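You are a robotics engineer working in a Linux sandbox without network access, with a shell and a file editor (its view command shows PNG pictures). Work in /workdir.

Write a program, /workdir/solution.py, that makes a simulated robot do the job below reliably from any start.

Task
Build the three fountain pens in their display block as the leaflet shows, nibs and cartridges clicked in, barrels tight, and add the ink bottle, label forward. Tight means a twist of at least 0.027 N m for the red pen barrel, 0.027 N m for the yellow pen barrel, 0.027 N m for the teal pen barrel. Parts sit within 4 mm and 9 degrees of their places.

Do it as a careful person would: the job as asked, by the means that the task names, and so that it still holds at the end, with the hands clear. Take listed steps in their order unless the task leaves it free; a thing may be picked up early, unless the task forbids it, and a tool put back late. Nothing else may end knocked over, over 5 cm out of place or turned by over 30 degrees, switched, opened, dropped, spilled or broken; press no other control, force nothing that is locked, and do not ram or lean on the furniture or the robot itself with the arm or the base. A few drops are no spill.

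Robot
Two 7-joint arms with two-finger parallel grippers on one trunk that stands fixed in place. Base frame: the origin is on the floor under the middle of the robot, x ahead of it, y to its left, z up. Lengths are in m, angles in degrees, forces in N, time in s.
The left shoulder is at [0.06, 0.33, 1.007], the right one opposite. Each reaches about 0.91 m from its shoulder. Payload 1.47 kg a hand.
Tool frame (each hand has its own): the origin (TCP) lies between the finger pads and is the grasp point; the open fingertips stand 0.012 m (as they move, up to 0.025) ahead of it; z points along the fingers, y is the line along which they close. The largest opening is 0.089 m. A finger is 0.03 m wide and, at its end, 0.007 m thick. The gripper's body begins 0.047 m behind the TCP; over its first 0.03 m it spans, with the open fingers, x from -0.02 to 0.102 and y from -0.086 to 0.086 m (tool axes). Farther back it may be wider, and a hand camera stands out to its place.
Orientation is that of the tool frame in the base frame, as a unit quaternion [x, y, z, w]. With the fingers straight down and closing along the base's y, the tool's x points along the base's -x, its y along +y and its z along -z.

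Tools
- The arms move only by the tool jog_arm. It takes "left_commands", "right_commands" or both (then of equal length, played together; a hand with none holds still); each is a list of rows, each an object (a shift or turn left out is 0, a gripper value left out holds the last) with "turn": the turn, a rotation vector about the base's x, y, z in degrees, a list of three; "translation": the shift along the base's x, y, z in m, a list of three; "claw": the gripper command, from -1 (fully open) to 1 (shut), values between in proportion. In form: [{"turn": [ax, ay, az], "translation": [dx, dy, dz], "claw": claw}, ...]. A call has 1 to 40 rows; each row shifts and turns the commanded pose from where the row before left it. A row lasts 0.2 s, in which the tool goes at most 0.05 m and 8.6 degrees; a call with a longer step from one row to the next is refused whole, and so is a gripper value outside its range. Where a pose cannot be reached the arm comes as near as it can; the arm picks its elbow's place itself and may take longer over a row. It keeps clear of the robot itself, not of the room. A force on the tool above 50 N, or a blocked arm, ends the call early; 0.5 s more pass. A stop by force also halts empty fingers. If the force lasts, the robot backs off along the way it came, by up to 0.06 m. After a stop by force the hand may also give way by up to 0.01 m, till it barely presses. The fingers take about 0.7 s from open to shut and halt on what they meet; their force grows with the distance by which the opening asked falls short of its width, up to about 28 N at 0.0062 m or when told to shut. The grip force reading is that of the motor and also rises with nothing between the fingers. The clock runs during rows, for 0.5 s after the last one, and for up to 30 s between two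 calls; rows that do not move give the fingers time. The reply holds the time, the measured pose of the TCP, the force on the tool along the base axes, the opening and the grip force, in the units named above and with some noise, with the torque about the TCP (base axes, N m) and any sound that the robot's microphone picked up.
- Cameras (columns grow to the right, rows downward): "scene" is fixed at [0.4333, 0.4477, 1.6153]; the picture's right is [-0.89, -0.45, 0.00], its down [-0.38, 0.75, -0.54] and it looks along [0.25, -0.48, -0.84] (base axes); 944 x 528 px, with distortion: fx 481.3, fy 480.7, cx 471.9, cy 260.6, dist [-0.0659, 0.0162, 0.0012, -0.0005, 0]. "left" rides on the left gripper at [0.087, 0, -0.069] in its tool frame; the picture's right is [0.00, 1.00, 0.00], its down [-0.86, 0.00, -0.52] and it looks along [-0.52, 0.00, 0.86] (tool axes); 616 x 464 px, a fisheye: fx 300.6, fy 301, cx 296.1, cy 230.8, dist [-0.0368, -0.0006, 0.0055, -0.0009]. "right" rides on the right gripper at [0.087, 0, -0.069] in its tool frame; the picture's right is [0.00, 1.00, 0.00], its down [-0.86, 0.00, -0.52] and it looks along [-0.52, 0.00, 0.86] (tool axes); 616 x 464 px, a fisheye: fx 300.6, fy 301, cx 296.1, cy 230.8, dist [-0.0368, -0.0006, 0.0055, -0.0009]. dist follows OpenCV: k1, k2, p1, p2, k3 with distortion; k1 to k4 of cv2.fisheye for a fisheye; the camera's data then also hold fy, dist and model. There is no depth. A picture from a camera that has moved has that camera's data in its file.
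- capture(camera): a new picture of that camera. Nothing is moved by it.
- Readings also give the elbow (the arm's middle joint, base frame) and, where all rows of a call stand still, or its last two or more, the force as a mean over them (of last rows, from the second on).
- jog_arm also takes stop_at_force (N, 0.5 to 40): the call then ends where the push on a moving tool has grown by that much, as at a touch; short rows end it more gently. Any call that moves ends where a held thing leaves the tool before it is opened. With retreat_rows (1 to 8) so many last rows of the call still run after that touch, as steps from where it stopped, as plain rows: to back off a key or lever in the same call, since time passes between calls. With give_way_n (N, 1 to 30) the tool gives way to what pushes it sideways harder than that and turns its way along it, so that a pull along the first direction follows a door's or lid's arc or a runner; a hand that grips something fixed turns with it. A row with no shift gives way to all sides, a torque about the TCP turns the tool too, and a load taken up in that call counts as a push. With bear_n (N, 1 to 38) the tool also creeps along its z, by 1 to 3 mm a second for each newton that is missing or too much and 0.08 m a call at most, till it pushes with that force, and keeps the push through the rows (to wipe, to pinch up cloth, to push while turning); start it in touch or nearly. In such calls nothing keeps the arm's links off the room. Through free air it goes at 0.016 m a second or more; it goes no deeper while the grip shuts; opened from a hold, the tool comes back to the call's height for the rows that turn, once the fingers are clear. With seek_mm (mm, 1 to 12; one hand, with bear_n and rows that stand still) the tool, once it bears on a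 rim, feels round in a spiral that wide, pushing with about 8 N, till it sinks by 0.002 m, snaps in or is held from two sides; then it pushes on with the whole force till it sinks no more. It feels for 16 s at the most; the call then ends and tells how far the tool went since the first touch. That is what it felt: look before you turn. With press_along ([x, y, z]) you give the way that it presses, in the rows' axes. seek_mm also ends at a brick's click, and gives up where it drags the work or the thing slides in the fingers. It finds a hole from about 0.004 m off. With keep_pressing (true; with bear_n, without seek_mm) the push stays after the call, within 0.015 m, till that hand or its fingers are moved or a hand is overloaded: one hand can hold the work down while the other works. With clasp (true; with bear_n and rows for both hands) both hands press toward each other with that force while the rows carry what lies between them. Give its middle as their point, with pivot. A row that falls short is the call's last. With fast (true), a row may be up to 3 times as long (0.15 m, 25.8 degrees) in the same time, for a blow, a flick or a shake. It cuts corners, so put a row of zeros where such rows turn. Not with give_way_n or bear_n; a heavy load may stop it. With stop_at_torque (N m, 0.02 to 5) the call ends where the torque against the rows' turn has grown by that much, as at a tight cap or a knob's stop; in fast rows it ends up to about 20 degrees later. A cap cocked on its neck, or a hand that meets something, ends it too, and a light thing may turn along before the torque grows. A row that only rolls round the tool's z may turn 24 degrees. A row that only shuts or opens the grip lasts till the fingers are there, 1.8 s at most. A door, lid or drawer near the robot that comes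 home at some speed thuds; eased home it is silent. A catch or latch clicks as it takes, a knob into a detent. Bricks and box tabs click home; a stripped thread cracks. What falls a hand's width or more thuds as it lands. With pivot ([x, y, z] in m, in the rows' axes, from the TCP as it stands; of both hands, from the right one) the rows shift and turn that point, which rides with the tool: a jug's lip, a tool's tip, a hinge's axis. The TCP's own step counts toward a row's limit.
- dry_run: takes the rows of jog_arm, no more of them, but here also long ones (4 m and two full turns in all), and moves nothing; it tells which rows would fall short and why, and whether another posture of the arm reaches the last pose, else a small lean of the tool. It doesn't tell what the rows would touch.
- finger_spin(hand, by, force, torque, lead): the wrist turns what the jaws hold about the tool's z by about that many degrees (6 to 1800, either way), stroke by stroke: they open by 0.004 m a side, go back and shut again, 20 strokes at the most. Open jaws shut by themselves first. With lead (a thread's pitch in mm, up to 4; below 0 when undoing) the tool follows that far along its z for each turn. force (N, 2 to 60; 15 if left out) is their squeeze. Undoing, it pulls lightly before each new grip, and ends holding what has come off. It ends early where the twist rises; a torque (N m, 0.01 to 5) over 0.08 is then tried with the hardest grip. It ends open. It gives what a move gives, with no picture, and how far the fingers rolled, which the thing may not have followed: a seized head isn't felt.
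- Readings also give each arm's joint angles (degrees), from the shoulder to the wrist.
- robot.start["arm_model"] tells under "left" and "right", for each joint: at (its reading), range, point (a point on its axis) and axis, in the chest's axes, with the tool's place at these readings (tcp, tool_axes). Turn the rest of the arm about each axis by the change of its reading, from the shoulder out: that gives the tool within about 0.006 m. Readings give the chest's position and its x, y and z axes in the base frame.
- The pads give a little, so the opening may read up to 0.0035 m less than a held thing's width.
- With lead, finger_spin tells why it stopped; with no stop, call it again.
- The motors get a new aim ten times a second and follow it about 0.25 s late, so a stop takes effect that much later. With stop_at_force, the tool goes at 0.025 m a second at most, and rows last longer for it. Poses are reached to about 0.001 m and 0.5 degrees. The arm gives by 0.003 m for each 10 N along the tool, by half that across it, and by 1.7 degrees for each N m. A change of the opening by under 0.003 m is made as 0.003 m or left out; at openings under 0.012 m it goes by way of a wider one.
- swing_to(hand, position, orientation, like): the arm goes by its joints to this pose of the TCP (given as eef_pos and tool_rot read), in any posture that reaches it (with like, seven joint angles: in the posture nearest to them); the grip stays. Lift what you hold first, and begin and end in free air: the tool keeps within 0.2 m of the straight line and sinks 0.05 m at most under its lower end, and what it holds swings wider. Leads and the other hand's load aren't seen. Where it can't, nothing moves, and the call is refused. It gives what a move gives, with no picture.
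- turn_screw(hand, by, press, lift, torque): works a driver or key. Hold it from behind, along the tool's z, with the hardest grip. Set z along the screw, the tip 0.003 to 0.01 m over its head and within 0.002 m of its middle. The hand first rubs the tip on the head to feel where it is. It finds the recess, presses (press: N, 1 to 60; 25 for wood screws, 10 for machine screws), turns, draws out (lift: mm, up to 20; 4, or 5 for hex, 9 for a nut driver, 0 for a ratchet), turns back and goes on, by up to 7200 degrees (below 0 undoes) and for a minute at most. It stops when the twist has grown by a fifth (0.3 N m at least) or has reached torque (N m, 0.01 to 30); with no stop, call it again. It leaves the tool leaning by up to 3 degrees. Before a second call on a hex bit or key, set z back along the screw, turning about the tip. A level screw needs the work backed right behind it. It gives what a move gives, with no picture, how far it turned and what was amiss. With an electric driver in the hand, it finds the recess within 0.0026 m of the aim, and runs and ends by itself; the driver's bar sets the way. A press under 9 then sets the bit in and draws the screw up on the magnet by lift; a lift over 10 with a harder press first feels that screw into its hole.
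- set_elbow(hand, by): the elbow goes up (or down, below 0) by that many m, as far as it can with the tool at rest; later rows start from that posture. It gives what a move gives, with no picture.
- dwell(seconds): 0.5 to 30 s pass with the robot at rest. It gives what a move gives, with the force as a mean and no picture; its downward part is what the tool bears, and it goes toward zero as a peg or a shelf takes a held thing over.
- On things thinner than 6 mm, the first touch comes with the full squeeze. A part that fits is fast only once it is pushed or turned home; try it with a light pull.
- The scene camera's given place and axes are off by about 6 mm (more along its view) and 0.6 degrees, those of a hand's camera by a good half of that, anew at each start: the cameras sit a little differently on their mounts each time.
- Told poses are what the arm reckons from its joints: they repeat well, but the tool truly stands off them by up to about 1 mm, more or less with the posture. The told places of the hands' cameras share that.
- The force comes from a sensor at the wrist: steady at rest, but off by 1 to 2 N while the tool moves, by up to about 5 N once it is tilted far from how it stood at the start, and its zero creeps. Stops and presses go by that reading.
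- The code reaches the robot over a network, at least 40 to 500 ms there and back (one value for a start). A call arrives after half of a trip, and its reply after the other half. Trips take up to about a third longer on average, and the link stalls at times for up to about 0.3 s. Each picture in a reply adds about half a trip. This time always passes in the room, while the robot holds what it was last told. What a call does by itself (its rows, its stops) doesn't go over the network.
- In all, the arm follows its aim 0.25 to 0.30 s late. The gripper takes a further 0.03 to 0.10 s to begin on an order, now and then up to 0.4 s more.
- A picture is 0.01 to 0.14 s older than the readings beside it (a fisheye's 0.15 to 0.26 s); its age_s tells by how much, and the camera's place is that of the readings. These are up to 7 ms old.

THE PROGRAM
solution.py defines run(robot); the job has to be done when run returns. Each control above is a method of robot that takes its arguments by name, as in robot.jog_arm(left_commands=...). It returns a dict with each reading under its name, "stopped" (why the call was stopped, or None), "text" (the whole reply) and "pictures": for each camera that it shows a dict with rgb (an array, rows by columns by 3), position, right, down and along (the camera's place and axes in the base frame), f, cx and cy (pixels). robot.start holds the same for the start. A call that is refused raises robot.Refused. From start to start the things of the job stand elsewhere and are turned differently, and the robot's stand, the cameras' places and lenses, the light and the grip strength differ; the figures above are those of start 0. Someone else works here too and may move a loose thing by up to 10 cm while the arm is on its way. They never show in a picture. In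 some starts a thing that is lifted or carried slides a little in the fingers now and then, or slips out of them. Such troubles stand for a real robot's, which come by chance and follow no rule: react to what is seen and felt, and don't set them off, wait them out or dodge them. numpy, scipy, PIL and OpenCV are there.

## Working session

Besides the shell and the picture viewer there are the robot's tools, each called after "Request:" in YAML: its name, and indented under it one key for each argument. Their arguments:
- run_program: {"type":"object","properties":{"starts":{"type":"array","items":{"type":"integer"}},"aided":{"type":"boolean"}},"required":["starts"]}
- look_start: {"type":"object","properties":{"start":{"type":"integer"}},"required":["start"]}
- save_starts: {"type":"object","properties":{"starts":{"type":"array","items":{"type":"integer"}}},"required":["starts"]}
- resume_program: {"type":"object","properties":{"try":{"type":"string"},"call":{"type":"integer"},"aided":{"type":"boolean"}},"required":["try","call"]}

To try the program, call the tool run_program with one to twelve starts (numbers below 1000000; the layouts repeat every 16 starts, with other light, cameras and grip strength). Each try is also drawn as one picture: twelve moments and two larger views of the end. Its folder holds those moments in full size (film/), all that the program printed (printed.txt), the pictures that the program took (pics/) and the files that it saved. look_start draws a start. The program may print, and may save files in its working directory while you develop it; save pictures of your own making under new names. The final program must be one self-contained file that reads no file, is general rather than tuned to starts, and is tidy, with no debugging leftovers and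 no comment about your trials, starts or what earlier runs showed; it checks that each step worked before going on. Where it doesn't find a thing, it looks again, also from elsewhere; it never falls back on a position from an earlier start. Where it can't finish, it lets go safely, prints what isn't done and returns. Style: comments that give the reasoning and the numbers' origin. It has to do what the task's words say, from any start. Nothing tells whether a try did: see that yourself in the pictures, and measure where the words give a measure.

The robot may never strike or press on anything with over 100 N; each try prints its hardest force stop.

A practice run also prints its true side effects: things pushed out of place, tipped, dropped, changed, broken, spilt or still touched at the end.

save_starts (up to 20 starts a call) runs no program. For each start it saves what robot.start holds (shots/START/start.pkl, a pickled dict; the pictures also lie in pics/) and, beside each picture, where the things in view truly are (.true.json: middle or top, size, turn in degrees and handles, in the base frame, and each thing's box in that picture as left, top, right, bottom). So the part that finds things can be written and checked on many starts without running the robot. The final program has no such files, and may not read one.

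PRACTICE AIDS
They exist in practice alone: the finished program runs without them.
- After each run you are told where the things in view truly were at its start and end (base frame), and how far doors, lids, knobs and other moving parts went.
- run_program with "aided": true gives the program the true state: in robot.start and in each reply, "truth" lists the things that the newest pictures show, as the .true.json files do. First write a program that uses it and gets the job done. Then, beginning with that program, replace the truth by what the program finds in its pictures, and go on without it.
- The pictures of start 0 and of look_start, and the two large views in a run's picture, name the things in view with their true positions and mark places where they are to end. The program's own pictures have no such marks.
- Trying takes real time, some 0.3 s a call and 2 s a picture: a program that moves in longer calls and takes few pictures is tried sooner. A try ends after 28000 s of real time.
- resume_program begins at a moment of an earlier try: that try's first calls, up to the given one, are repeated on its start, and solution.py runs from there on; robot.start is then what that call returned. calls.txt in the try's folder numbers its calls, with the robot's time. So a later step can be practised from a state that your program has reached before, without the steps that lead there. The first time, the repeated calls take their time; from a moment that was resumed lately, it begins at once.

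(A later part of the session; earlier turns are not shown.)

```bash
cd /workdir; for d in runs/022_*; do echo $d; grep NOTE $d/printed.txt | cut -c6-260 | tr '\n' '|' | sed 's/|=====/\n/g'; echo; done; ls runs/022_start2
```

```text
runs/022_start14
===== teal pen cap|held 0.0167 slide 0.0 tilt 1 off [0.6 0.1] yaw 0.0|cap tries 1|end [0.75, 0.812] 1.0
 yellow pen cap|held 0.0167 slide -0.2 tilt 0 off [-0.2 -0.6] yaw 0.0|cap tries 1|end [0.75, 0.812] 0.0
 red pen cap|held 0.0167 slide 0.3 tilt 1 off [ 0.1 -0.3] yaw 0.0|cap tries 1|end [0.75, 0.812] -2.0
 teal nib unit|held 0.0108 slide -0.6 tilt 0 off [-0.3  0.9] yaw 0.0|pecks 0|click True 2 13.3|end [0.786, 0.829] 1.0
 yellow nib unit|held 0.0108 slide -0.3 tilt 0 off [-0.7  0.5] yaw 0.0|pecks 0|click True 2 13.3|end [0.786, 0.829] 0.0
 red nib unit|held 0.0108 slide -0.4 tilt 1 off [-0.4  0.4] yaw 0.0|pecks 0|click True 3 18.0|end [0.786, 0.829] -5.0
 red ink cartridge|held 0.0072 slide 0.3 tilt 0 off [-0.2  0.2] yaw 33.0|pecks 1|click True 3 9.1|end [0.812, 0.86] 33.0
 yellow ink cartridge|held 0.0072 slide -0.4 tilt 0 off [ 0.4 -0.4] yaw 23.0|pecks 0|click True 3 8.3|end [0.812, 0.86] 23.0
 teal ink cartridge|held 0.0072 slide -0.5 tilt 0 off [ 0.5 -0.8] yaw 15.0|pecks 0|click True 3 9.9|end [0.812, 0.86] 15.0
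 red pen barrel|held 0.0157 slide -0.4 tilt 1 off [-0.6 -0. ] yaw 32.0|pecks 2|end [0.823, 0.903] 32.0
 yellow pen barrel|held 0.0157 slide 0.5 tilt 0 off [-0.6 -0.4] yaw 32.0|pecks 0|end [0.823, 0.903] 32.0
 teal pen barrel|held 0.016 slide -0.2 tilt 1 off [-0.2 -0.1] yaw 18.0|pecks 5|end [0.823, 0.903] 18.0
 square ink bottle|MOVED square ink bottle [0.548, -0.064, 0.77] [0.666, -0.032, 0.819] -80.0 -113.0|held 0.0347 hold 0.02620722295296607 tilt 0 off [ 0.6 -1.5]|pecks 0|MOVED square ink bottle [0.666, -0.032, 0.819] [0.74, -0.062, 0.78] -113.0 -113.0|
runs/022_start2
===== teal pen cap|held 0.0168 slide -0.3 tilt 1 off [-1.5 -0.4] yaw 0.0|cap tries 0|end [0.75, 0.812] -2.0
 yellow pen cap|held 0.0164 slide -0.6 tilt 0 off [-1.1 -0.2] yaw 0.0|cap tries 1|end [0.75, 0.812] -1.0
 red pen cap|held 0.0164 slide -0.4 tilt 0 off [-0.5 -0.2] yaw 0.0|cap tries 0|end [0.75, 0.812] 1.0
 teal nib unit|held 0.0108 slide -0.0 tilt 0 off [-0. -0.] yaw 0.0|pecks 0|click True 2 14.9|end [0.786, 0.829] 0.0
 yellow nib unit|held 0.0108 slide -0.3 tilt 0 off [-0.9 -1.1] yaw 0.0|pecks 0|click True 2 15.9|end [0.786, 0.829] 0.0
 red nib unit|held 0.0108 slide -0.6 tilt 0 off [-0.7  0.2] yaw 0.0|pecks 0|click True 2 16.5|end [0.786, 0.829] 0.0
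 red ink cartridge|held 0.0072 slide -0.5 tilt 0 off [ 1.2 -0.1] yaw -10.0|pecks 0|click True 3 11.3|end [0.812, 0.86] -10.0
 yellow ink cartridge|held 0.0072 slide 0.3 tilt 0 off [-0.4 -0.1] yaw -20.0|pecks 0|click True 3 13.3|end [0.812, 0.86] -19.0
 teal ink cartridge|held 0.0072 slide -0.1 tilt 0 off [-0.1 -0.2] yaw -29.0|pecks 0|click True 3 13.6|end [0.812, 0.86] -29.0
 red pen barrel|held 0.0159 slide 0.5 tilt 0 off [1.  0.4] yaw -13.0|pecks 0|end [0.823, 0.903] -13.0
 yellow pen barrel|held 0.0156 slide -0.6 tilt 0 off [-0.4  0.1] yaw -13.0|pecks 0|end [0.823, 0.903] -13.0
 teal pen barrel|held 0.0159 slide -0.3 tilt 1 off [ 0.2 -0. ] yaw -26.0|pecks 0|end [0.823, 0.903] -26.0
 square ink bottle|MOVED square ink bottle [0.581, -0.23, 0.77] [0.644, -0.109, 0.819] -47.0 -69.0|held 0.0348 hold 0.02548959999680178 tilt 0 off [-1.1 -0.1]|pecks 0|MOVED square ink bottle [0.644, -0.109, 0.819] [0.72, -0.08, 0.78] -69.0 -69.0|
runs/022_start3
===== teal pen cap|held 0.0167 slide -0.6 tilt 1 off [-0.8  0.5] yaw 0.0|cap tries 1|end [0.75, 0.812] -2.0
 yellow pen cap|held 0.0167 slide 0.5 tilt 0 off [-0.4  0. ] yaw 0.0|cap tries 1|end [0.75, 0.812] -3.0
 red pen cap|held 0.0165 slide -0.0 tilt 1 off [0.6 0.4] yaw 0.0|cap tries 0|end [0.75, 0.812] -1.0
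 teal nib unit|held 0.0108 slide 0.1 tilt 1 off [0.3 0. ] yaw 0.0|pecks 0|click True 2 13.8|end [0.786, 0.829] 0.0
 yellow nib unit|held 0.0108 slide -1.4 tilt 1 off [-0.7 -0.9] yaw 0.0|pecks 0|click True 2 13.6|end [0.786, 0.829] -1.0
 red nib unit|held 0.0108 slide -0.3 tilt 0 off [-0.8  1.1] yaw -1.0|pecks 0|click True 2 15.8|end [0.786, 0.829] -1.0
 red ink cartridge|held 0.0073 slide 0.4 tilt 1 off [-0.1 -0.1] yaw 1.0|pecks 0|click True 3 11.3|end [0.812, 0.86] 1.0
 yellow ink cartridge|held 0.0073 slide -0.5 tilt 1 off [-0.8  0.2] yaw -35.0|pecks 0|click True 3 10.7|end [0.812, 0.86] -35.0
 teal ink cartridge|held 0.0073 slide -1.4 tilt 0 off [0.8 0.3] yaw -46.0|pecks 0|click True 3 11.1|end [0.812, 0.86] -46.0
 red pen barrel|held 0.0156 slide -0.4 tilt 0 off [-0.1  0.1] yaw -37.0|pecks 0|end [0.823, 0.903] -37.0
 yellow pen barrel|held 0.0161 slide -0.3 tilt 0 off [0.1 0.3] yaw -26.0|pecks 0|end [0.823, 0.903] -26.0
 teal pen barrel|held 0.0161 slide 0.4 tilt 1 off [1.1 0.4] yaw -39.0|pecks 0|end [0.823, 0.903] -51.0
 square ink bottle|MOVED square ink bottle [0.555, -0.118, 0.77] [0.707, -0.108, 0.82] -89.0 -63.0|held 0.0348 hold 0.0261021861466455 tilt 0 off [0.1 1.1]|pecks 0|MOVED square ink bottle [0.707, -0.108, 0.82] [0.777, -0.073, 0.78] -63.0 -63.0|
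runs/022_start6
===== teal pen cap|held 0.0168 slide 0.5 tilt 0 off [-0.3  1. ] yaw 0.0|cap tries 1|end [0.75, 0.812] 2.0
 yellow pen cap|held 0.0165 slide -0.5 tilt 1 off [-0.5  0.9] yaw 15.0|cap tries 7|end [0.759, 0.825] 16.0
 red pen cap|held 0.0168 slide -0.1 tilt 1 off [-0.5  0.2] yaw 0.0|cap tries 1|end [0.75, 0.812] -1.0
 teal nib unit|held 0.0109 slide 0.1 tilt 0 off [-0.4  0.6] yaw 0.0|pecks 0|click True 3 17.7|end [0.786, 0.829] 1.0
 yellow nib unit|held 0.0109 slide -0.3 tilt 0 off [-0.5  0.4] yaw 0.0|pecks 3|push 150.1 ['stops so far: 1', 'stopped in row 3 (left hand): the arm was blocked (hand on something outside); the commanded pose is now the measured one']|click False 8 1.8|ease 152.1 ['stops so far: 1']|over 155.1 ['stops so far: 1']|RESYNC over 155.1|end [0.766, 0.791] 21.0
 red nib unit|over 158.8 ['stops so far: 1']|over 160.4 ['stops so far: 1']|feel 161.9 ['stops so far: 1']|grip 162.9 ['stops so far: 1']|over 166.7 ['stops so far: 1']|held 0.0109 slide 0.1 tilt 1 off [0.7 0.7] yaw 0.0|go 169.0 ['stops so far: 1']|feel 171.2 ['stops so far: 1']|pecks 0|push 172.4 ['stops so far: 1']|push 173.6 ['stops so far: 1']|push 174.8 ['stops so far: 1']|push 176.0 ['heard: snap', 'stops so far: 1']|click True 3 17.5|ease 177.4 ['stops so far: 1']|over 179.4 ['stops so far: 1']|end [0.786, 0.829] -1.0|over 182.6 ['stops so far: 1']|over 186.0 ['stops so far: 1']|over 188.1 ['stops so far: 1']|over 190.1 ['stops so far: 1']
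 red ink cartridge|over 193.9 ['stops so far: 1']|over 195.6 ['stops so far: 1']|feel 197.4 ['stops so far: 1']|grip 198.4 ['stops so far: 1']|over 203.2 ['stops so far: 1']|held 0.0073 slide 0.2 tilt 0 off [ 0.1 -0.4] yaw 74.0|go 204.7 ['stops so far: 1']|feel 206.1 ['stops so far: 1']|pecks 0|push 207.3 ['stops so far: 1']|push 208.5 ['stops so far: 1']|push 209.7 ['stops so far: 1']|push 210.9 ['heard: snap', 'stops so far: 1']|click True 3 10.9|ease 211.9 ['stops so far: 1']|over 214.3 ['stops so far: 1']|end [0.812, 0.86] 73.0
 yellow ink cartridge|over 217.4 ['stops so far: 1']|over 219.1 ['stops so far: 1']|feel 220.9 ['stops so far: 1']|grip 221.9 ['stops so far: 1']|over 226.3 ['stops so far: 1']|held 0.0073 slide -0.2 tilt 0 off [0.3 0.1] yaw 67.0|go 227.8 ['stops so far: 1']|feel 229.2 ['stops so far: 1']|pecks 0|push 230.4 ['stops so far: 1']|push 231.6 ['stops so far: 1']|push 232.8 ['stops so far: 1']|push 234.0 ['stops so far: 1']|push 235.2 ['stops so far: 1']|push 236.4 ['stops so far: 1']|push 237.6 ['stops so far: 1']|push 238.8 ['stops so far: 1']|push 240.0 ['stops so far: 1']|click False 8 9.4|ease 241.1 ['stops so far: 1']|over 243.9 ['stops so far: 1']|end [0.772, 0.78] 244.0
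 teal ink cartridge|over 247.4 ['stops so far: 1']|over 249.2 ['stops so far: 1']|feel 251.9 ['stops so far: 1']|grip 253.1 ['stops so far: 1']|over 256.7 ['stops so far: 1']|held 0.0073 slide -0.3 tilt 1 off [-0.1 -0.2] yaw 58.0|go 258.2 ['stops so far: 1']|feel 259.6 ['stops so far: 1']|pecks 0|push 260.8 ['stops so far: 1']|push 262.0 ['stops so far: 1']|push 263.2 ['stops so far: 1']|push 264.4 ['heard: snap', 'stops so far: 1']|click True 3 11.6|ease 265.4 ['stops so far: 1']|over 267.6 ['stops so far: 1']|end [0.812, 0.86] 58.0
 red pen barrel|over 270.6 ['stops so far: 1']|over 272.1 ['stops so far: 1']|feel 274.4 ['stops so far: 1']|grip 275.6 ['stops so far: 1']|over 279.8 ['stops so far: 1']|held 0.0157 slide 0.3 tilt 0 off [ 0.  -0.4] yaw 68.0|go 281.2 ['stops so far: 1']|feel 284.4 ['stops so far: 1']|pecks 0|over 286.5 ['stops so far: 1']|end [0.823, 0.903] 68.0
 yellow pen barrel|over 289.9 ['stops so far: 1']|over 291.4 ['stops so far: 1']|feel 293.7 ['stops so far: 1']|grip 294.9 ['stops so far: 1']|over 299.1 ['stops so far: 1']|held 0.0157 slide -0.1 tilt 0 off [0.8 0.6] yaw 69.0|go 300.5 ['stops so far: 1']|feel 303.5 ['stops so far: 1']|pecks 0|over 305.5 ['stops so far: 1']|end [0.736, 0.759] 277.0
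 teal pen barrel|over 308.2 ['stops so far: 1']|over 309.7 ['stops so far: 1']|feel 312.0 ['stops so far: 1']|grip 313.0 ['stops so far: 1']|over 316.4 ['stops so far: 1']|held 0.0157 slide -0.0 tilt 0 off [0.5 0.2] yaw 57.0|go 317.9 ['stops so far: 1']|feel 320.9 ['stops so far: 1']|pecks 0|over 323.1 ['stops so far: 1']|end [0.823, 0.903] 57.0
 square ink bottle|over 326.7 ['stops so far: 1']|over 328.4 ['stops so far: 1']|feel 330.9 ['stops so far: 1']|grip 332.8 ['stops so far: 1']|over 335.6 ['stops so far: 1']|MOVED square ink bottle [0.57, -0.24, 0.77] [0.661, -0.069, 0.82] -80.0 -113.0|held 0.0347 hold 0.02652622912138347 tilt 0 off [ 0.5 -0.6]|go 337.1 ['right hand out of reach, approached as far as the arm can: row 4 (row 4: joint 3 at its end (1 is at the shoulder); short by 0.016 m and 0.0 degrees)', 'stops so far: 1']|RESYNC go 337.1|feel 338.6 ['stops so far: 1']|peck 339.8 ['right hand out of reach, approached as far as the arm can: row 3 (row 3: joint 3 at its end (1 is at the shoulder); short by 0.009 m and 0.0 degrees)', 'stops so far: 1']|RESYNC peck 339.8|feel 340.9 ['stops so far: 1']|peck 342.1 ['right hand out of reach, approached as far as the arm can: row 3 (row 3: joint 3 at its end (1 is at the shoulder); short by 0.009 m and 0.0 degrees)', 'stops so far: 1']|RESYNC peck 342.1|feel 343.3 ['stops so far: 1']|peck 344.5 ['right hand out of reach, approached as far as the arm can: row 3 (row 3: joint 3 at its end (1 is at the shoulder); short by 0.008 m and 0.0 degrees)', 'stops so far: 1']|RESYNC peck 344.5|feel 345.7 ['stops so far: 1']|peck 347.1 ['right hand out of reach, approached as far as the arm can: row 3 (row 3: joint 3 at its end (1 is at the shoulder); short by 0.008 m and 0.0 degrees)', 'stops so far: 1']|RESYNC peck 347.1|feel 348.2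 ['stops so far: 1']|peck 349.4 ['right hand out of reach, approached as far as the arm can: row 3 (row 3: joint 3 at its end (1 is at the shoulder); short by 0.007 m and 0.0 degrees)', 'stops so far: 1']|RESYNC peck 349.4|feel 350.7 ['stops so far: 1']|peck 351.9 ['right hand out of reach, approached as far as the arm can: row 3 (row 3: joint 3 at its end (1 is at the shoulder); short by 0.008 m and 0.0 degrees)', 'stops so far: 1']|RESYNC peck 351.9|feel 353.1 ['stops so far: 1']|peck 354.3 ['right hand out of reach, approached as far as the arm can: row 3 (row 3: joint 3 at its end (1 is at the shoulder); short by 0.007 m and 0.0 degrees)', 'stops so far: 1']|RESYNC peck 354.3|feel 355.4 ['stops so far: 1']|peck 356.6 ['right hand out of reach, approached as far as the arm can: row 3 (row 3: joint 3 at its end (1 is at the shoulder); short by 0.006 m and 0.0 degrees)', 'stops so far: 1']|RESYNC peck 356.6|feel 357.8 ['stops so far: 1']|peck 359.0 ['right hand out of reach, approached as far as the arm can: row 3 (row 3: joint 3 at its end (1 is at the shoulder); short by 0.006 m and 0.0 degrees)', 'stops so far: 1']|RESYNC peck 359.0|feel 360.2 ['stops so far: 1']|peck 361.4 ['right hand out of reach, approached as far as the arm can: row 3 (row 3: joint 3 at its end (1 is at the shoulder); short by 0.006 m and 0.0 degrees)', 'stops so far: 1']|RESYNC peck 361.4|feel 362.6 ['stops so far: 1']|peck 363.8 ['right hand out of reach, approached as far as the arm can: row 3 (row 3: joint 3 at its end (1 is at the shoulder); short by 0.004 m and 0.0 degrees)', 'stops so far: 1']|RESYNC peck 363.8|feel 365.0 ['stops so far: 1']|peck 367.1 ['stops so far: 1']|feel 368.1 ['right hand out of reach, approached as far as the arm can: row 2 (row 2: joint 3 at its end (1 is at the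 shoulder); short by 0.004 m and 0.0 degrees)', 'stops so far: 1']|pecks 12|over 369.7 ['right hand out of reach, approached as far as the arm can: row 4 (row 4: joint 3 at its end (1 is at the shoulder); short by 0.025 m and 0.0 degrees)', 'stops so far: 1']|RESYNC over 369.7|MOVED square ink bottle [0.661, -0.069, 0.82] [0.735, -0.1, 0.78] -113.0 -113.0|over 370.6 ['right hand out of reach, approached as far as the arm can: row 1 (row 1: joint 3 at its end (1 is at the shoulder); short by 0.011 m and 0.0 degrees)', 'stops so far: 1']|RESYNC over 370.6|
calls.txt
film
film.png
log.pkl
pics
printed.txt
solution.py
```

```bash
cd /workdir; ls; ls dev runs; cat dev/gather.py
```

```text
dev
pics
runs
shots
solution.py
src
start0
dev:
aided1.py
cam.py
exp1.py
exp2.py
exp3.py
exp4.py
exp5.py
exp6.py
gather.py
head.py
ik.py
kin.py
lib.py
mont.py

runs:
002_start0
003_start12
004_start12
005_start12
006_start12
007_start12
008_start12
009_start12
010_start12
011_start12
012_start12
013_start1
014_start1
015_start1
015_start5
016_start1
017_start1
018_start1
019_start1
020_start1
021_start1
022_start14
022_start2
022_start3
022_start6
import numpy as np, time, pickle
from scipy.spatial.transform import Rotation as Rot
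np.set_printoptions(precision=4,suppress=True,linewidth=160)
UP=np.array([0,0,1.])
def heading(a): a=np.radians(a); return np.array([np.cos(a),np.sin(a),0])
def ori(a,t):
    f=heading(a);t=np.radians(t)
    z=np.sin(t)*f-np.cos(t)*UP;x=np.cos(t)*f+np.sin(t)*UP
    return Rot.from_matrix(np.array([x,np.cross(z,x),z]).T)
def claw(g): return float(np.clip(1-2*g/0.0888,-1,1))
def at(p,z): return np.array([p[0],p[1],z])
CORNER=np.array([-0.015,0,0.0243])
T={};LOG=[];NOTES=[]
def learn(r):
    for x in r['truth']:
        n=x['name'] if x['name']!='pen parts rack' else 'rackL' if x['size'][2]>0.04 else 'rackR'
        if n in T and n in('rackL','rackR','pen display block','square ink bottle') and np.linalg.norm(np.array(T[n]['centre'][:2])-x['centre'][:2])>0.003: note('MOVED',n,T[n]['centre'],x['centre'],T[n]['yaw'],x['yaw'])
        T[n]=x
def note(*a):
    s=' '.join(map(str,a));NOTES.append(s);print('NOTE',s)
class Arm:
    def __init__(s,rb,h):
        s.rb=rb;s.h=h;s.side=1 if h=='left' else -1;s.sh=np.array([0.06,0.33*s.side,1.007]);s.r=rb.start;s.sync()
    def sync(s): s.cp,s.cR,s.owed=s.p,s.R,np.zeros(3)
    @property
    def R(s): return Rot.from_quat(s.r[s.h+'_tool_rot'])
    @property
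    def p(s): return np.array(s.r[s.h+'_eef_pos'])+s.R.apply(CORNER)
    @property
    def F(s): return np.array(s.r[s.h+'_contact_force'])
    @property
    def M(s): return np.array(s.r[s.h+'_ft_torque'])
    @property
    def gap(s): return s.r[s.h+'_finger_gap']
    def az(s,p): return np.degrees(np.arctan2(p[1]-s.sh[1],p[0]-s.sh[0]))
    def stretch(s,p,a,t): return np.linalg.norm(np.array(p)+ori(a,t).apply(np.array([-0.076,0,-0.247])-CORNER)-s.sh)
    def rows(s,p,R=None,g=None,step=0.04,turn=8):
        R=s.cR if R is None else R;p=np.array(p,float)
        w=(R*s.cR.inv()).as_rotvec(degrees=True)
        n=int(max(1,np.ceil(np.linalg.norm(p-s.cp)/step-1e-6),np.ceil(np.linalg.norm(w)/turn-1e-6)))
        out=[];p0,R0=s.cp,s.cR;last=p0-R0.apply(CORNER)
        for k in range(1,n+1):
            tcp=p0+(p-p0)*k/n-(Rot.from_rotvec(w*k/n,degrees=True)*R0).apply(CORNER)
            d=tcp-last+s.owed;s.owed=d-d.round(4)
            out.append({'translation':list(d.round(4)),'turn':list(w/n)});last=tcp
        if g is not None: out[0]['claw']=claw(g)
        s.cp,s.cR=p,R
        return out
    def run(s,rows,tag='',**k):
        t=time.time()
        for i in range(0,len(rows),40):
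            s.r=r=s.rb.jog_arm(**{s.h+'_commands':rows[i:i+40]},**k)
            if r['stopped']: break
        extra=[l[:250] for l in r['text'].split('\n') if not l.startswith(('left_','right_','clock','chest','left joints','right joints')) and 'changed by as much' not in l]
        print(tag,s.h[0],r['clock'],'p',s.p,'e',((s.p-s.cp)*1000).round(1),'er',(s.R*s.cR.inv()).as_rotvec(degrees=True).round(1),'F',s.F,'M',s.M,'g',s.gap,r[s.h+'_grasp_force'],'q',np.round(r[s.h+'_joint angles']).astype(int),'STOP' if r['stopped'] else '',extra or '')
        if extra and extra!=['heard: snap']: note(tag,r['clock'],extra)
        return r
    def free(s,rows,tag):
        r=s.run(rows,tag)
        if np.linalg.norm(s.p-s.cp)>0.003: note('RESYNC',tag,r['clock']);s.sync()
        else:
            s.cp=s.cp+0.3*(s.p-s.cp);s.cR=Rot.from_rotvec(0.3*(s.R*s.cR.inv()).as_rotvec())*s.cR
        return r
    def go(s,p,R=None,g=None,step=0.04,tag='go'): return s.free(s.rows(p,R,g,step),tag)
    def over(s,p,R,g=None,z=0,pre=[]):
        z=max(s.cp[2],p[2],z)
        rows=pre+(s.rows(at(s.cp,z),step=0.03)+[{}] if z>s.cp[2]+0.003 else [])
        rows+=s.rows(at(p,z),R,g)
        if z>p[2]+0.001: rows+=[{}]+s.rows(p,step=0.03)
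        return s.free(rows,'over')
    def feel(s,z,f=3,step=0.004):
        r=s.run(s.rows(at(s.cp,z),step=step),'feel',stop_at_force=f)
        if r['stopped']: s.cp=at(s.cp,s.p[2]-0.0005)
        return bool(r['stopped'])
    def grip(s,g): s.run([{'claw':claw(g)}],'grip')
    def look(s,label,*names):
        r=s.rb.capture(camera=s.h);learn(r)
        LOG.append(dict(label=label,hand=s.h,p=s.p,R=s.R.as_quat(),gap=s.gap,truth=dict(T),seen=[x['name'] for x in r['truth']]))
        for n in names:
            x=T[n];print('   T',n,x['centre'],x['yaw'],x['tilt'],x['foot_top_z'],'rel',((np.array(x['centre'])-s.p)*1000).round(1))
    def park(s):
        p=np.array([0.56,0.3*s.side,0.97])
        if np.linalg.norm(s.cp-p)>0.01: s.over(p,ori(0,35))
def xy(n):
    x=T[n];return np.array([*x['centre'][:2],0])+(0.0015*heading(x['yaw']+90) if n.endswith('cap') else 0)
def hole(u): return xy('pen display block')+u*heading(T['pen display block']['yaw'])
def next_try(tried,reach,spread):
    g=np.stack(np.meshgrid(*[np.arange(-0.004,0.0041,0.0002)]*2),-1).reshape(-1,2)
    p=np.exp(-(g**2).sum(1)/2/spread**2)
    for t in tried: p*=1-0.8*np.exp(-((g-t)**2).sum(1)/2/reach**2)
    return np.array([*g[p.argmax()],0])
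def peck(a,c,zgoal,zin,reach):
    tried=[]
    while a.feel(zgoal,2.5) and a.p[2]>zin:
        tried.append((a.p-c)[:2])
        if len(tried)>25: note('PECK FAILED');return False
        z=a.p[2];a.free(a.rows(at(a.cp,z+0.003))+[{}]+a.rows(at(c+next_try(tried,reach,0.001),z+0.0025)),'peck')
    note('pecks',len(tried));return True
def click(a,az):
    p0=a.p;f=heading(az)
    for i in range(9):
        drift=at(a.p-p0,0)
        r=a.run(a.rows(a.cp-drift*0.7-0.006*UP-0.001*f,step=0.003),'push')
        if 'snap' in r['text'] or a.F[2]>24: break
    note('click','snap' in r['text'],i,a.F[2])
    a.run(a.rows(at(p0,a.p[2]+0.0003),step=0.006),'ease')
def run(robot):
    try: job(robot)
    except Exception as e:
        import traceback;note('EXC',traceback.format_exc())
    pickle.dump(LOG,open('log.pkl','wb'))
    print(' '*1500);print(len(NOTES),'notes')
def job(robot):
    learn(robot.start)
    L,Rt=Arm(robot,'left'),Arm(robot,'right')
    for a in (L,Rt):
        for like in ([5,-9,0,125,0,44,0],a.r[a.h+'_joint angles'][:6]+[0]):
            try:
                a.r=robot.swing_to(hand=a.h,position=[0.56,0.28*a.side,1.02],orientation=list(ori(-5*a.side,20).as_quat()),like=like);break
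            except robot.Refused as e: note('REFUSED',a.h,e)
        a.sync();a.park();a.look('park')
    U={'red':-0.09,'yellow':-0.03,'teal':0.03}
    def calibrate(a):
        B=hole(0);az=a.az(B)
        for d,t,back in ((-40,45,0.07),(0,30,0.08),(40,45,0.07)):
            a.over(at(B-back*heading(az+d),0.85 if a is L else 0.87),ori(az+d,t),0.03,z=0.87);a.look('calib')
    for kind,a,zg,foot,ztop,ztrans,order in (('pen cap',L,0.790,0.744,0.772,0.865,('teal','yellow','red')),('nib unit',L,0.797,0.764,0.812,0.875,('teal','yellow','red')),
            ('ink cartridge',Rt,0.773,0.745,0.829,0.90,('red','yellow','teal')),('pen barrel',Rt,0.793,0.745,0.860,0.92,('red','yellow','teal'))):
        (Rt if a is L else L).park()
        if kind in('pen cap','ink cartridge'): calibrate(a)
        for col in order:
            n=col+' '+kind;note('=====',n);H=hole(U[col]);by=T['pen display block']['yaw']
            hold=zg-foot;zh=ztop+hold+0.008;dyaw=T['rackL']['yaw']-by
            best=None
            for t in range(30,61):
                for d in sorted(range(-24,25,3),key=abs):
                    az=a.az(H)+d;az0=az+dyaw if a is L else a.az(xy(n))
                    if not best and max(a.stretch(at(H,zh),az,t),a.stretch(at(H,zh-0.04),az,t),a.stretch(at(xy(n),zg),az0,t))<0.63: best=az,az0,t
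            az,az0,t=best;print('pose',best)
            a.over(at(xy(n)-0.07*heading(az0),0.845),ori(az0,t),0.03,z=ztrans);a.look('pick '+n,n)
            P=xy(n);a.over(at(P,T[n]['foot_top_z'][1]+0.006),ori(az0,t))
            a.look('above '+n,n)
            if np.linalg.norm(xy(n)-P)>0.003: note('LATE MOVE',n);a.over(at(xy(n),0.84),ori(az0,t))
            a.feel(zg,4,0.005);a.grip(0);p0=a.p;c0=np.array(T[n]['centre'])
            pre=a.rows(at(a.cp,zg+0.03),step=0.012)
            a.over(at(H-0.07*heading(az),zh),ori(az,t),z=ztrans,pre=pre);a.look('place '+n,n)
            x=T[n];note('held',a.gap,'slide',round((x['foot_top_z'][0]-a.p[2]-foot+p0[2])*1000,1),'tilt',x['tilt'],'off',((xy(n)-a.p)[:2]*1000).round(1),'yaw',x['yaw']-by)
            if a.gap<0.004: note('LOST',n);robot.capture(camera='scene');a.park();a.look('lost');return
            hold=a.p[2]-x['foot_top_z'][0]
            c=hole(U[col])-at(xy(n)-a.p,0)
            a.go(at(c,zh),step=0.02)
            if kind=='pen cap':
                for k in range(8):
                    if not a.feel(0.752+hold,4) or a.p[2]<0.755+hold: break
                    if a.p[2]>0.761+hold: a.run(a.rows(at(a.p,a.p[2]+0.0005)),'comply');continue
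                    b=a.cp-0.003*UP-0.0006*heading(az);rows=a.rows(b,step=0.002)
                    for d in (3,6,0,-3,-6,0): rows+=a.rows(b,ori(az+d,t))+[{}]
                    a.run(rows,'twist')
                note('cap tries',k)
            elif kind=='nib unit':
                if not peck(a,c,0.788+hold,0.792+hold,0.001): return
                click(a,az)
            elif kind=='ink cartridge':
                if not peck(a,c,0.8245+hold,0.8265+hold,0.001): return
                click(a,az)
            else:
                if not peck(a,c,0.822+hold,0.826+hold,0.0005): return
            a.over(at(H-0.07*heading(az),max(ztrans,zh)),ori(az,t),pre=[{'claw':claw(0.03)}]);a.look('done '+n,n)
            note('end',T[n]['foot_top_z'],T[n]['yaw']-by)
    a=Rt;n='square ink bottle';note('=====',n)
    t=45;az0=T[n]['yaw']+90
    a.over(at(xy(n)-0.07*heading(az0),0.845),ori(az0,t),0.06,z=0.92);a.look('pick '+n,n)
    az0=T[n]['yaw']+90
    a.over(at(xy(n),0.81),ori(az0,t));a.look('above '+n,n)
    if np.linalg.norm((xy(n)-a.p)[:2])>0.004: note('LATE MOVE',n);az0=T[n]['yaw']+90;a.over(at(xy(n),0.81),ori(az0,t),z=0.85)
    a.feel(0.766,4,0.005);a.grip(0)
    az=T['pen display block']['yaw']+90;H=hole(0.085)
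    a.over(at(H-0.08*heading(az),0.815),ori(az,t),z=0.83);a.look('place '+n,n)
    x=T[n];note('held',a.gap,'hold',a.p[2]-x['foot_top_z'][0],'tilt',x['tilt'],'off',((xy(n)-a.p)[:2]*1000).round(1))
    if a.gap<0.004 or x['foot_top_z'][0]<0.76: note('LOST',n);return
    hold=a.p[2]-x['foot_top_z'][0];c=hole(0.085)-at(xy(n)-a.p,0)
    a.go(at(c,0.778+hold),step=0.02)
    peck(a,c,0.750+hold,0.755+hold,0.0008)
    a.over(at(H-0.08*heading(az),0.85),ori(az,t),pre=[{'claw':claw(0.043)}]);a.look('done '+n,n)
    a.park();a.look('park')
```

```bash
cd /workdir; cat dev/exp5.py | head -150; cat dev/cam.py; cat dev/kin.py
```

```text
def run(robot):
    L,Rt=Arm(robot,'left'),Arm(robot,'right');L.look();Rt.look()
    U={'red':-0.09,'yellow':-0.03,'teal':0.03}
    for col in ('teal','yellow','red'):
        n=col+' pen barrel';H=np.array([*hole(U[col]),0.873]);print('===== screw',n)
        a=min((L,Rt),key=lambda a:np.linalg.norm(H-a.sh));o=(Rt if a is L else L)
        if o.p[2]<0.95: o.park()
        az=a.az(H);t=45;half=max(k for k in range(0,49,4) if a.stretch(H,az+k,t)<0.63 or k==0);print('half',half)
        a.over(H+0.045*UP,ori(az+half,t),0.028);a.look(n);H[:2]=xy(n);a.go(H,step=0.015)
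        for i in range(int(1080/(2*half))+3):
            a.run([{'claw':claw(0.0115)}]+a.rows(H-0.0004*UP,ori(az-half,t))+[{}],'stroke');m=a.M
            a.grip(0.028);print('   twist',(m-a.M).round(2))
            if i%4==0 or i>1080/(2*half)-2: a.look(n,col+' pen cap')
            H[2]-=0.0015*2*half/360 if H[2]>0.8685 else 0
            a.run(a.rows(H,ori(az+half,t)),'back')
        a.go(H+0.045*UP);a.look(n,col+' pen cap','pen display block')
    a=Rt;L.park();n='square ink bottle';print('=====',n)
    t=45;a.over(np.array([*xy(n),0.83]),ori(T[n]['yaw']+90,t),0.06,z=0.92);a.look(n)
    a.go([*xy(n),0.82]);a.feel(0.766,4,0.005);a.grip(0);a.go([*a.cp[:2],0.83],step=0.015);a.look(n)
    az=T['pen display block']['yaw']+90;H=hole(0.085)
    a.over(np.array([*(H-0.07*heading(az)[:2]),0.83]),ori(az,t));a.go([*H,0.81],step=0.01);a.look(n)
    a.feel(0.77,3,0.002);a.look(n);a.grip(0.043);a.go([*a.cp[:2],0.83],step=0.01);a.look(n);a.go(a.cp-0.08*heading(az));a.park();robot.capture(camera='scene')
import numpy as np, json, cv2
from PIL import Image
def load(path):
    j=json.load(open(path+'.json')); j['rgb']=np.array(Image.open(path+'.png').convert('RGB'))
    for k in ('position','right','down','along','dist'): j[k]=np.array(j[k],float)
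    return j
def proj(c,P):
    R=np.array([c['right'],c['down'],c['along']]); q=(np.asarray(P)-c['position'])@R.T
    k=c['dist']
    if c['model']=='fisheye':
        r=np.hypot(q[...,0],q[...,1])+1e-12; t=np.arctan2(r,q[...,2]); t2=t*t
        td=t*(1+t2*(k[0]+t2*(k[1]+t2*(k[2]+t2*k[3]))))
        x=q[...,0]/r*td;y=q[...,1]/r*td
    else:
        a=q[...,0]/q[...,2];b=q[...,1]/q[...,2];r2=a*a+b*b;s=1+r2*(k[0]+r2*(k[1]+r2*k[4]))
        x=a*s+2*k[2]*a*b+k[3]*(r2+2*a*a);y=b*s+k[2]*(r2+2*b*b)+2*k[3]*a*b
    return np.stack([c['f']*x+c['cx'],c['fy']*y+c['cy']],-1)
def plane(c,o,u,v,ur,vr,res):
    U,V=np.meshgrid(np.arange(ur[0],ur[1],res),np.arange(vr[0],vr[1],res))
    P=np.array(o)+U[...,None]*np.array(u)+V[...,None]*np.array(v)
    m=proj(c,P).astype(np.float32)
    return cv2.remap(c['rgb'],m[...,0],m[...,1],cv2.INTER_CUBIC)
def grid(im,ur,vr,res,step=0.01):
    im=im.copy()
    for u in np.arange(np.ceil(ur[0]/step)*step,ur[1],step):
        x=int(round((u-ur[0])/res)); cv2.line(im,(x,0),(x,8),(0,255,0)); cv2.putText(im,str(int(round(u*1000))),(x-8,20),0,0.35,(0,255,0))
        for v in np.arange(np.ceil(vr[0]/step)*step,vr[1],step):
            y=int(round((v-vr[0])/res)); cv2.circle(im,(x,y),1,(0,255,0),-1)
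    for v in np.arange(np.ceil(vr[0]/step)*step,vr[1],step):
        y=int(round((v-vr[0])/res)); cv2.putText(im,str(int(round(v*1000))),(0,y+4),0,0.35,(0,255,0))
    return im
import numpy as np, pickle, json
from scipy.spatial.transform import Rotation as Rot
d=pickle.load(open('/workdir/shots/0/start.pkl','rb'))
def fk(m,q,chest=np.array([0,0,1.007])):
    R=np.eye(3);t=np.zeros(3);pts=[];axs=[]
    for i in range(7):
        p=R@np.array(m['point'][i])+t;a=R@np.array(m['axis'][i]);a/=np.linalg.norm(a)
        pts.append(p+chest);axs.append(a)
        Q=Rot.from_rotvec(a*np.radians(q[i]-m['at'][i])).as_matrix()
        R=Q@R;t=Q@(t-p)+p
    return R@np.array(m['tcp'])+t+chest,R@np.array(m['tool_axes']).T,np.array(pts),np.array(axs)
if __name__=='__main__':
    np.set_printoptions(precision=4,suppress=True)
    m=d['arm_model']['left']
    for q in ([17.4, 72.4, 33.0, 19.3, -32.9, 85.8, -158.1],[13.0, 49.4, 19.9, 73.1, -66.2, 29.0, -111.9],[-25.5, 39.0, 45.3, 75.7, -27.2, 76.4, -175.5]):
        p,R,pts,axs=fk(m,q);print(p,R[:,2],pts[4],np.linalg.norm(pts[4]-pts[0]))
    for q4 in range(-3,60,6):
        p,R,pts,axs=fk(m,[0,0,0,q4,0,0,0]);print(q4,np.linalg.norm(pts[4]-pts[0]))
    p,R,pts,axs=fk(m,[0]*7);print(p,R,pts,axs)
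    p,R,pts,axs=fk(d['arm_model']['right'],[0]*7);print(p,R,pts,axs)
    for s in range(16):
        T={}
        for c in ('scene','left','right'):
            for x in json.load(open(f'/workdir/shots/{s}/pics/000_{c}.true.json'))['things']: T[x['name']]=x
        L=np.array([0.06,0.33]);Rr=np.array([0.06,-0.33])
        dist=lambda n,S: np.linalg.norm(np.array(T[n]['centre'][:2])-S) if n in T else 0
        b=T['pen display block'];c=np.array(b['centre'][:2]);u=np.array([np.cos(np.radians(b['yaw'])),np.sin(np.radians(b['yaw']))])
        hs=[c+u*k for k in (-0.085,-0.025,0.035,0.09)]
        print(s,'caps %.3f'%max(dist(k+' pen cap',L) for k in ('red','yellow','teal')),'barrel %.3f'%max(dist(k+' pen barrel',Rr) for k in ('red','yellow','teal')),
          'L',np.array([np.linalg.norm(h-L) for h in hs]).round(3),'R',np.array([np.linalg.norm(h-Rr) for h in hs]).round(3),'yaws',b['yaw'],T['red pen cap']['yaw'],T['red pen barrel']['yaw'],T['square ink bottle']['yaw'],
          T['red pen cap']['centre'][:2],T['red pen barrel']['centre'][:2],T['yellow pen cap']['centre'][1]<T['red pen cap']['centre'][1]<T['teal pen cap']['centre'][1])
```

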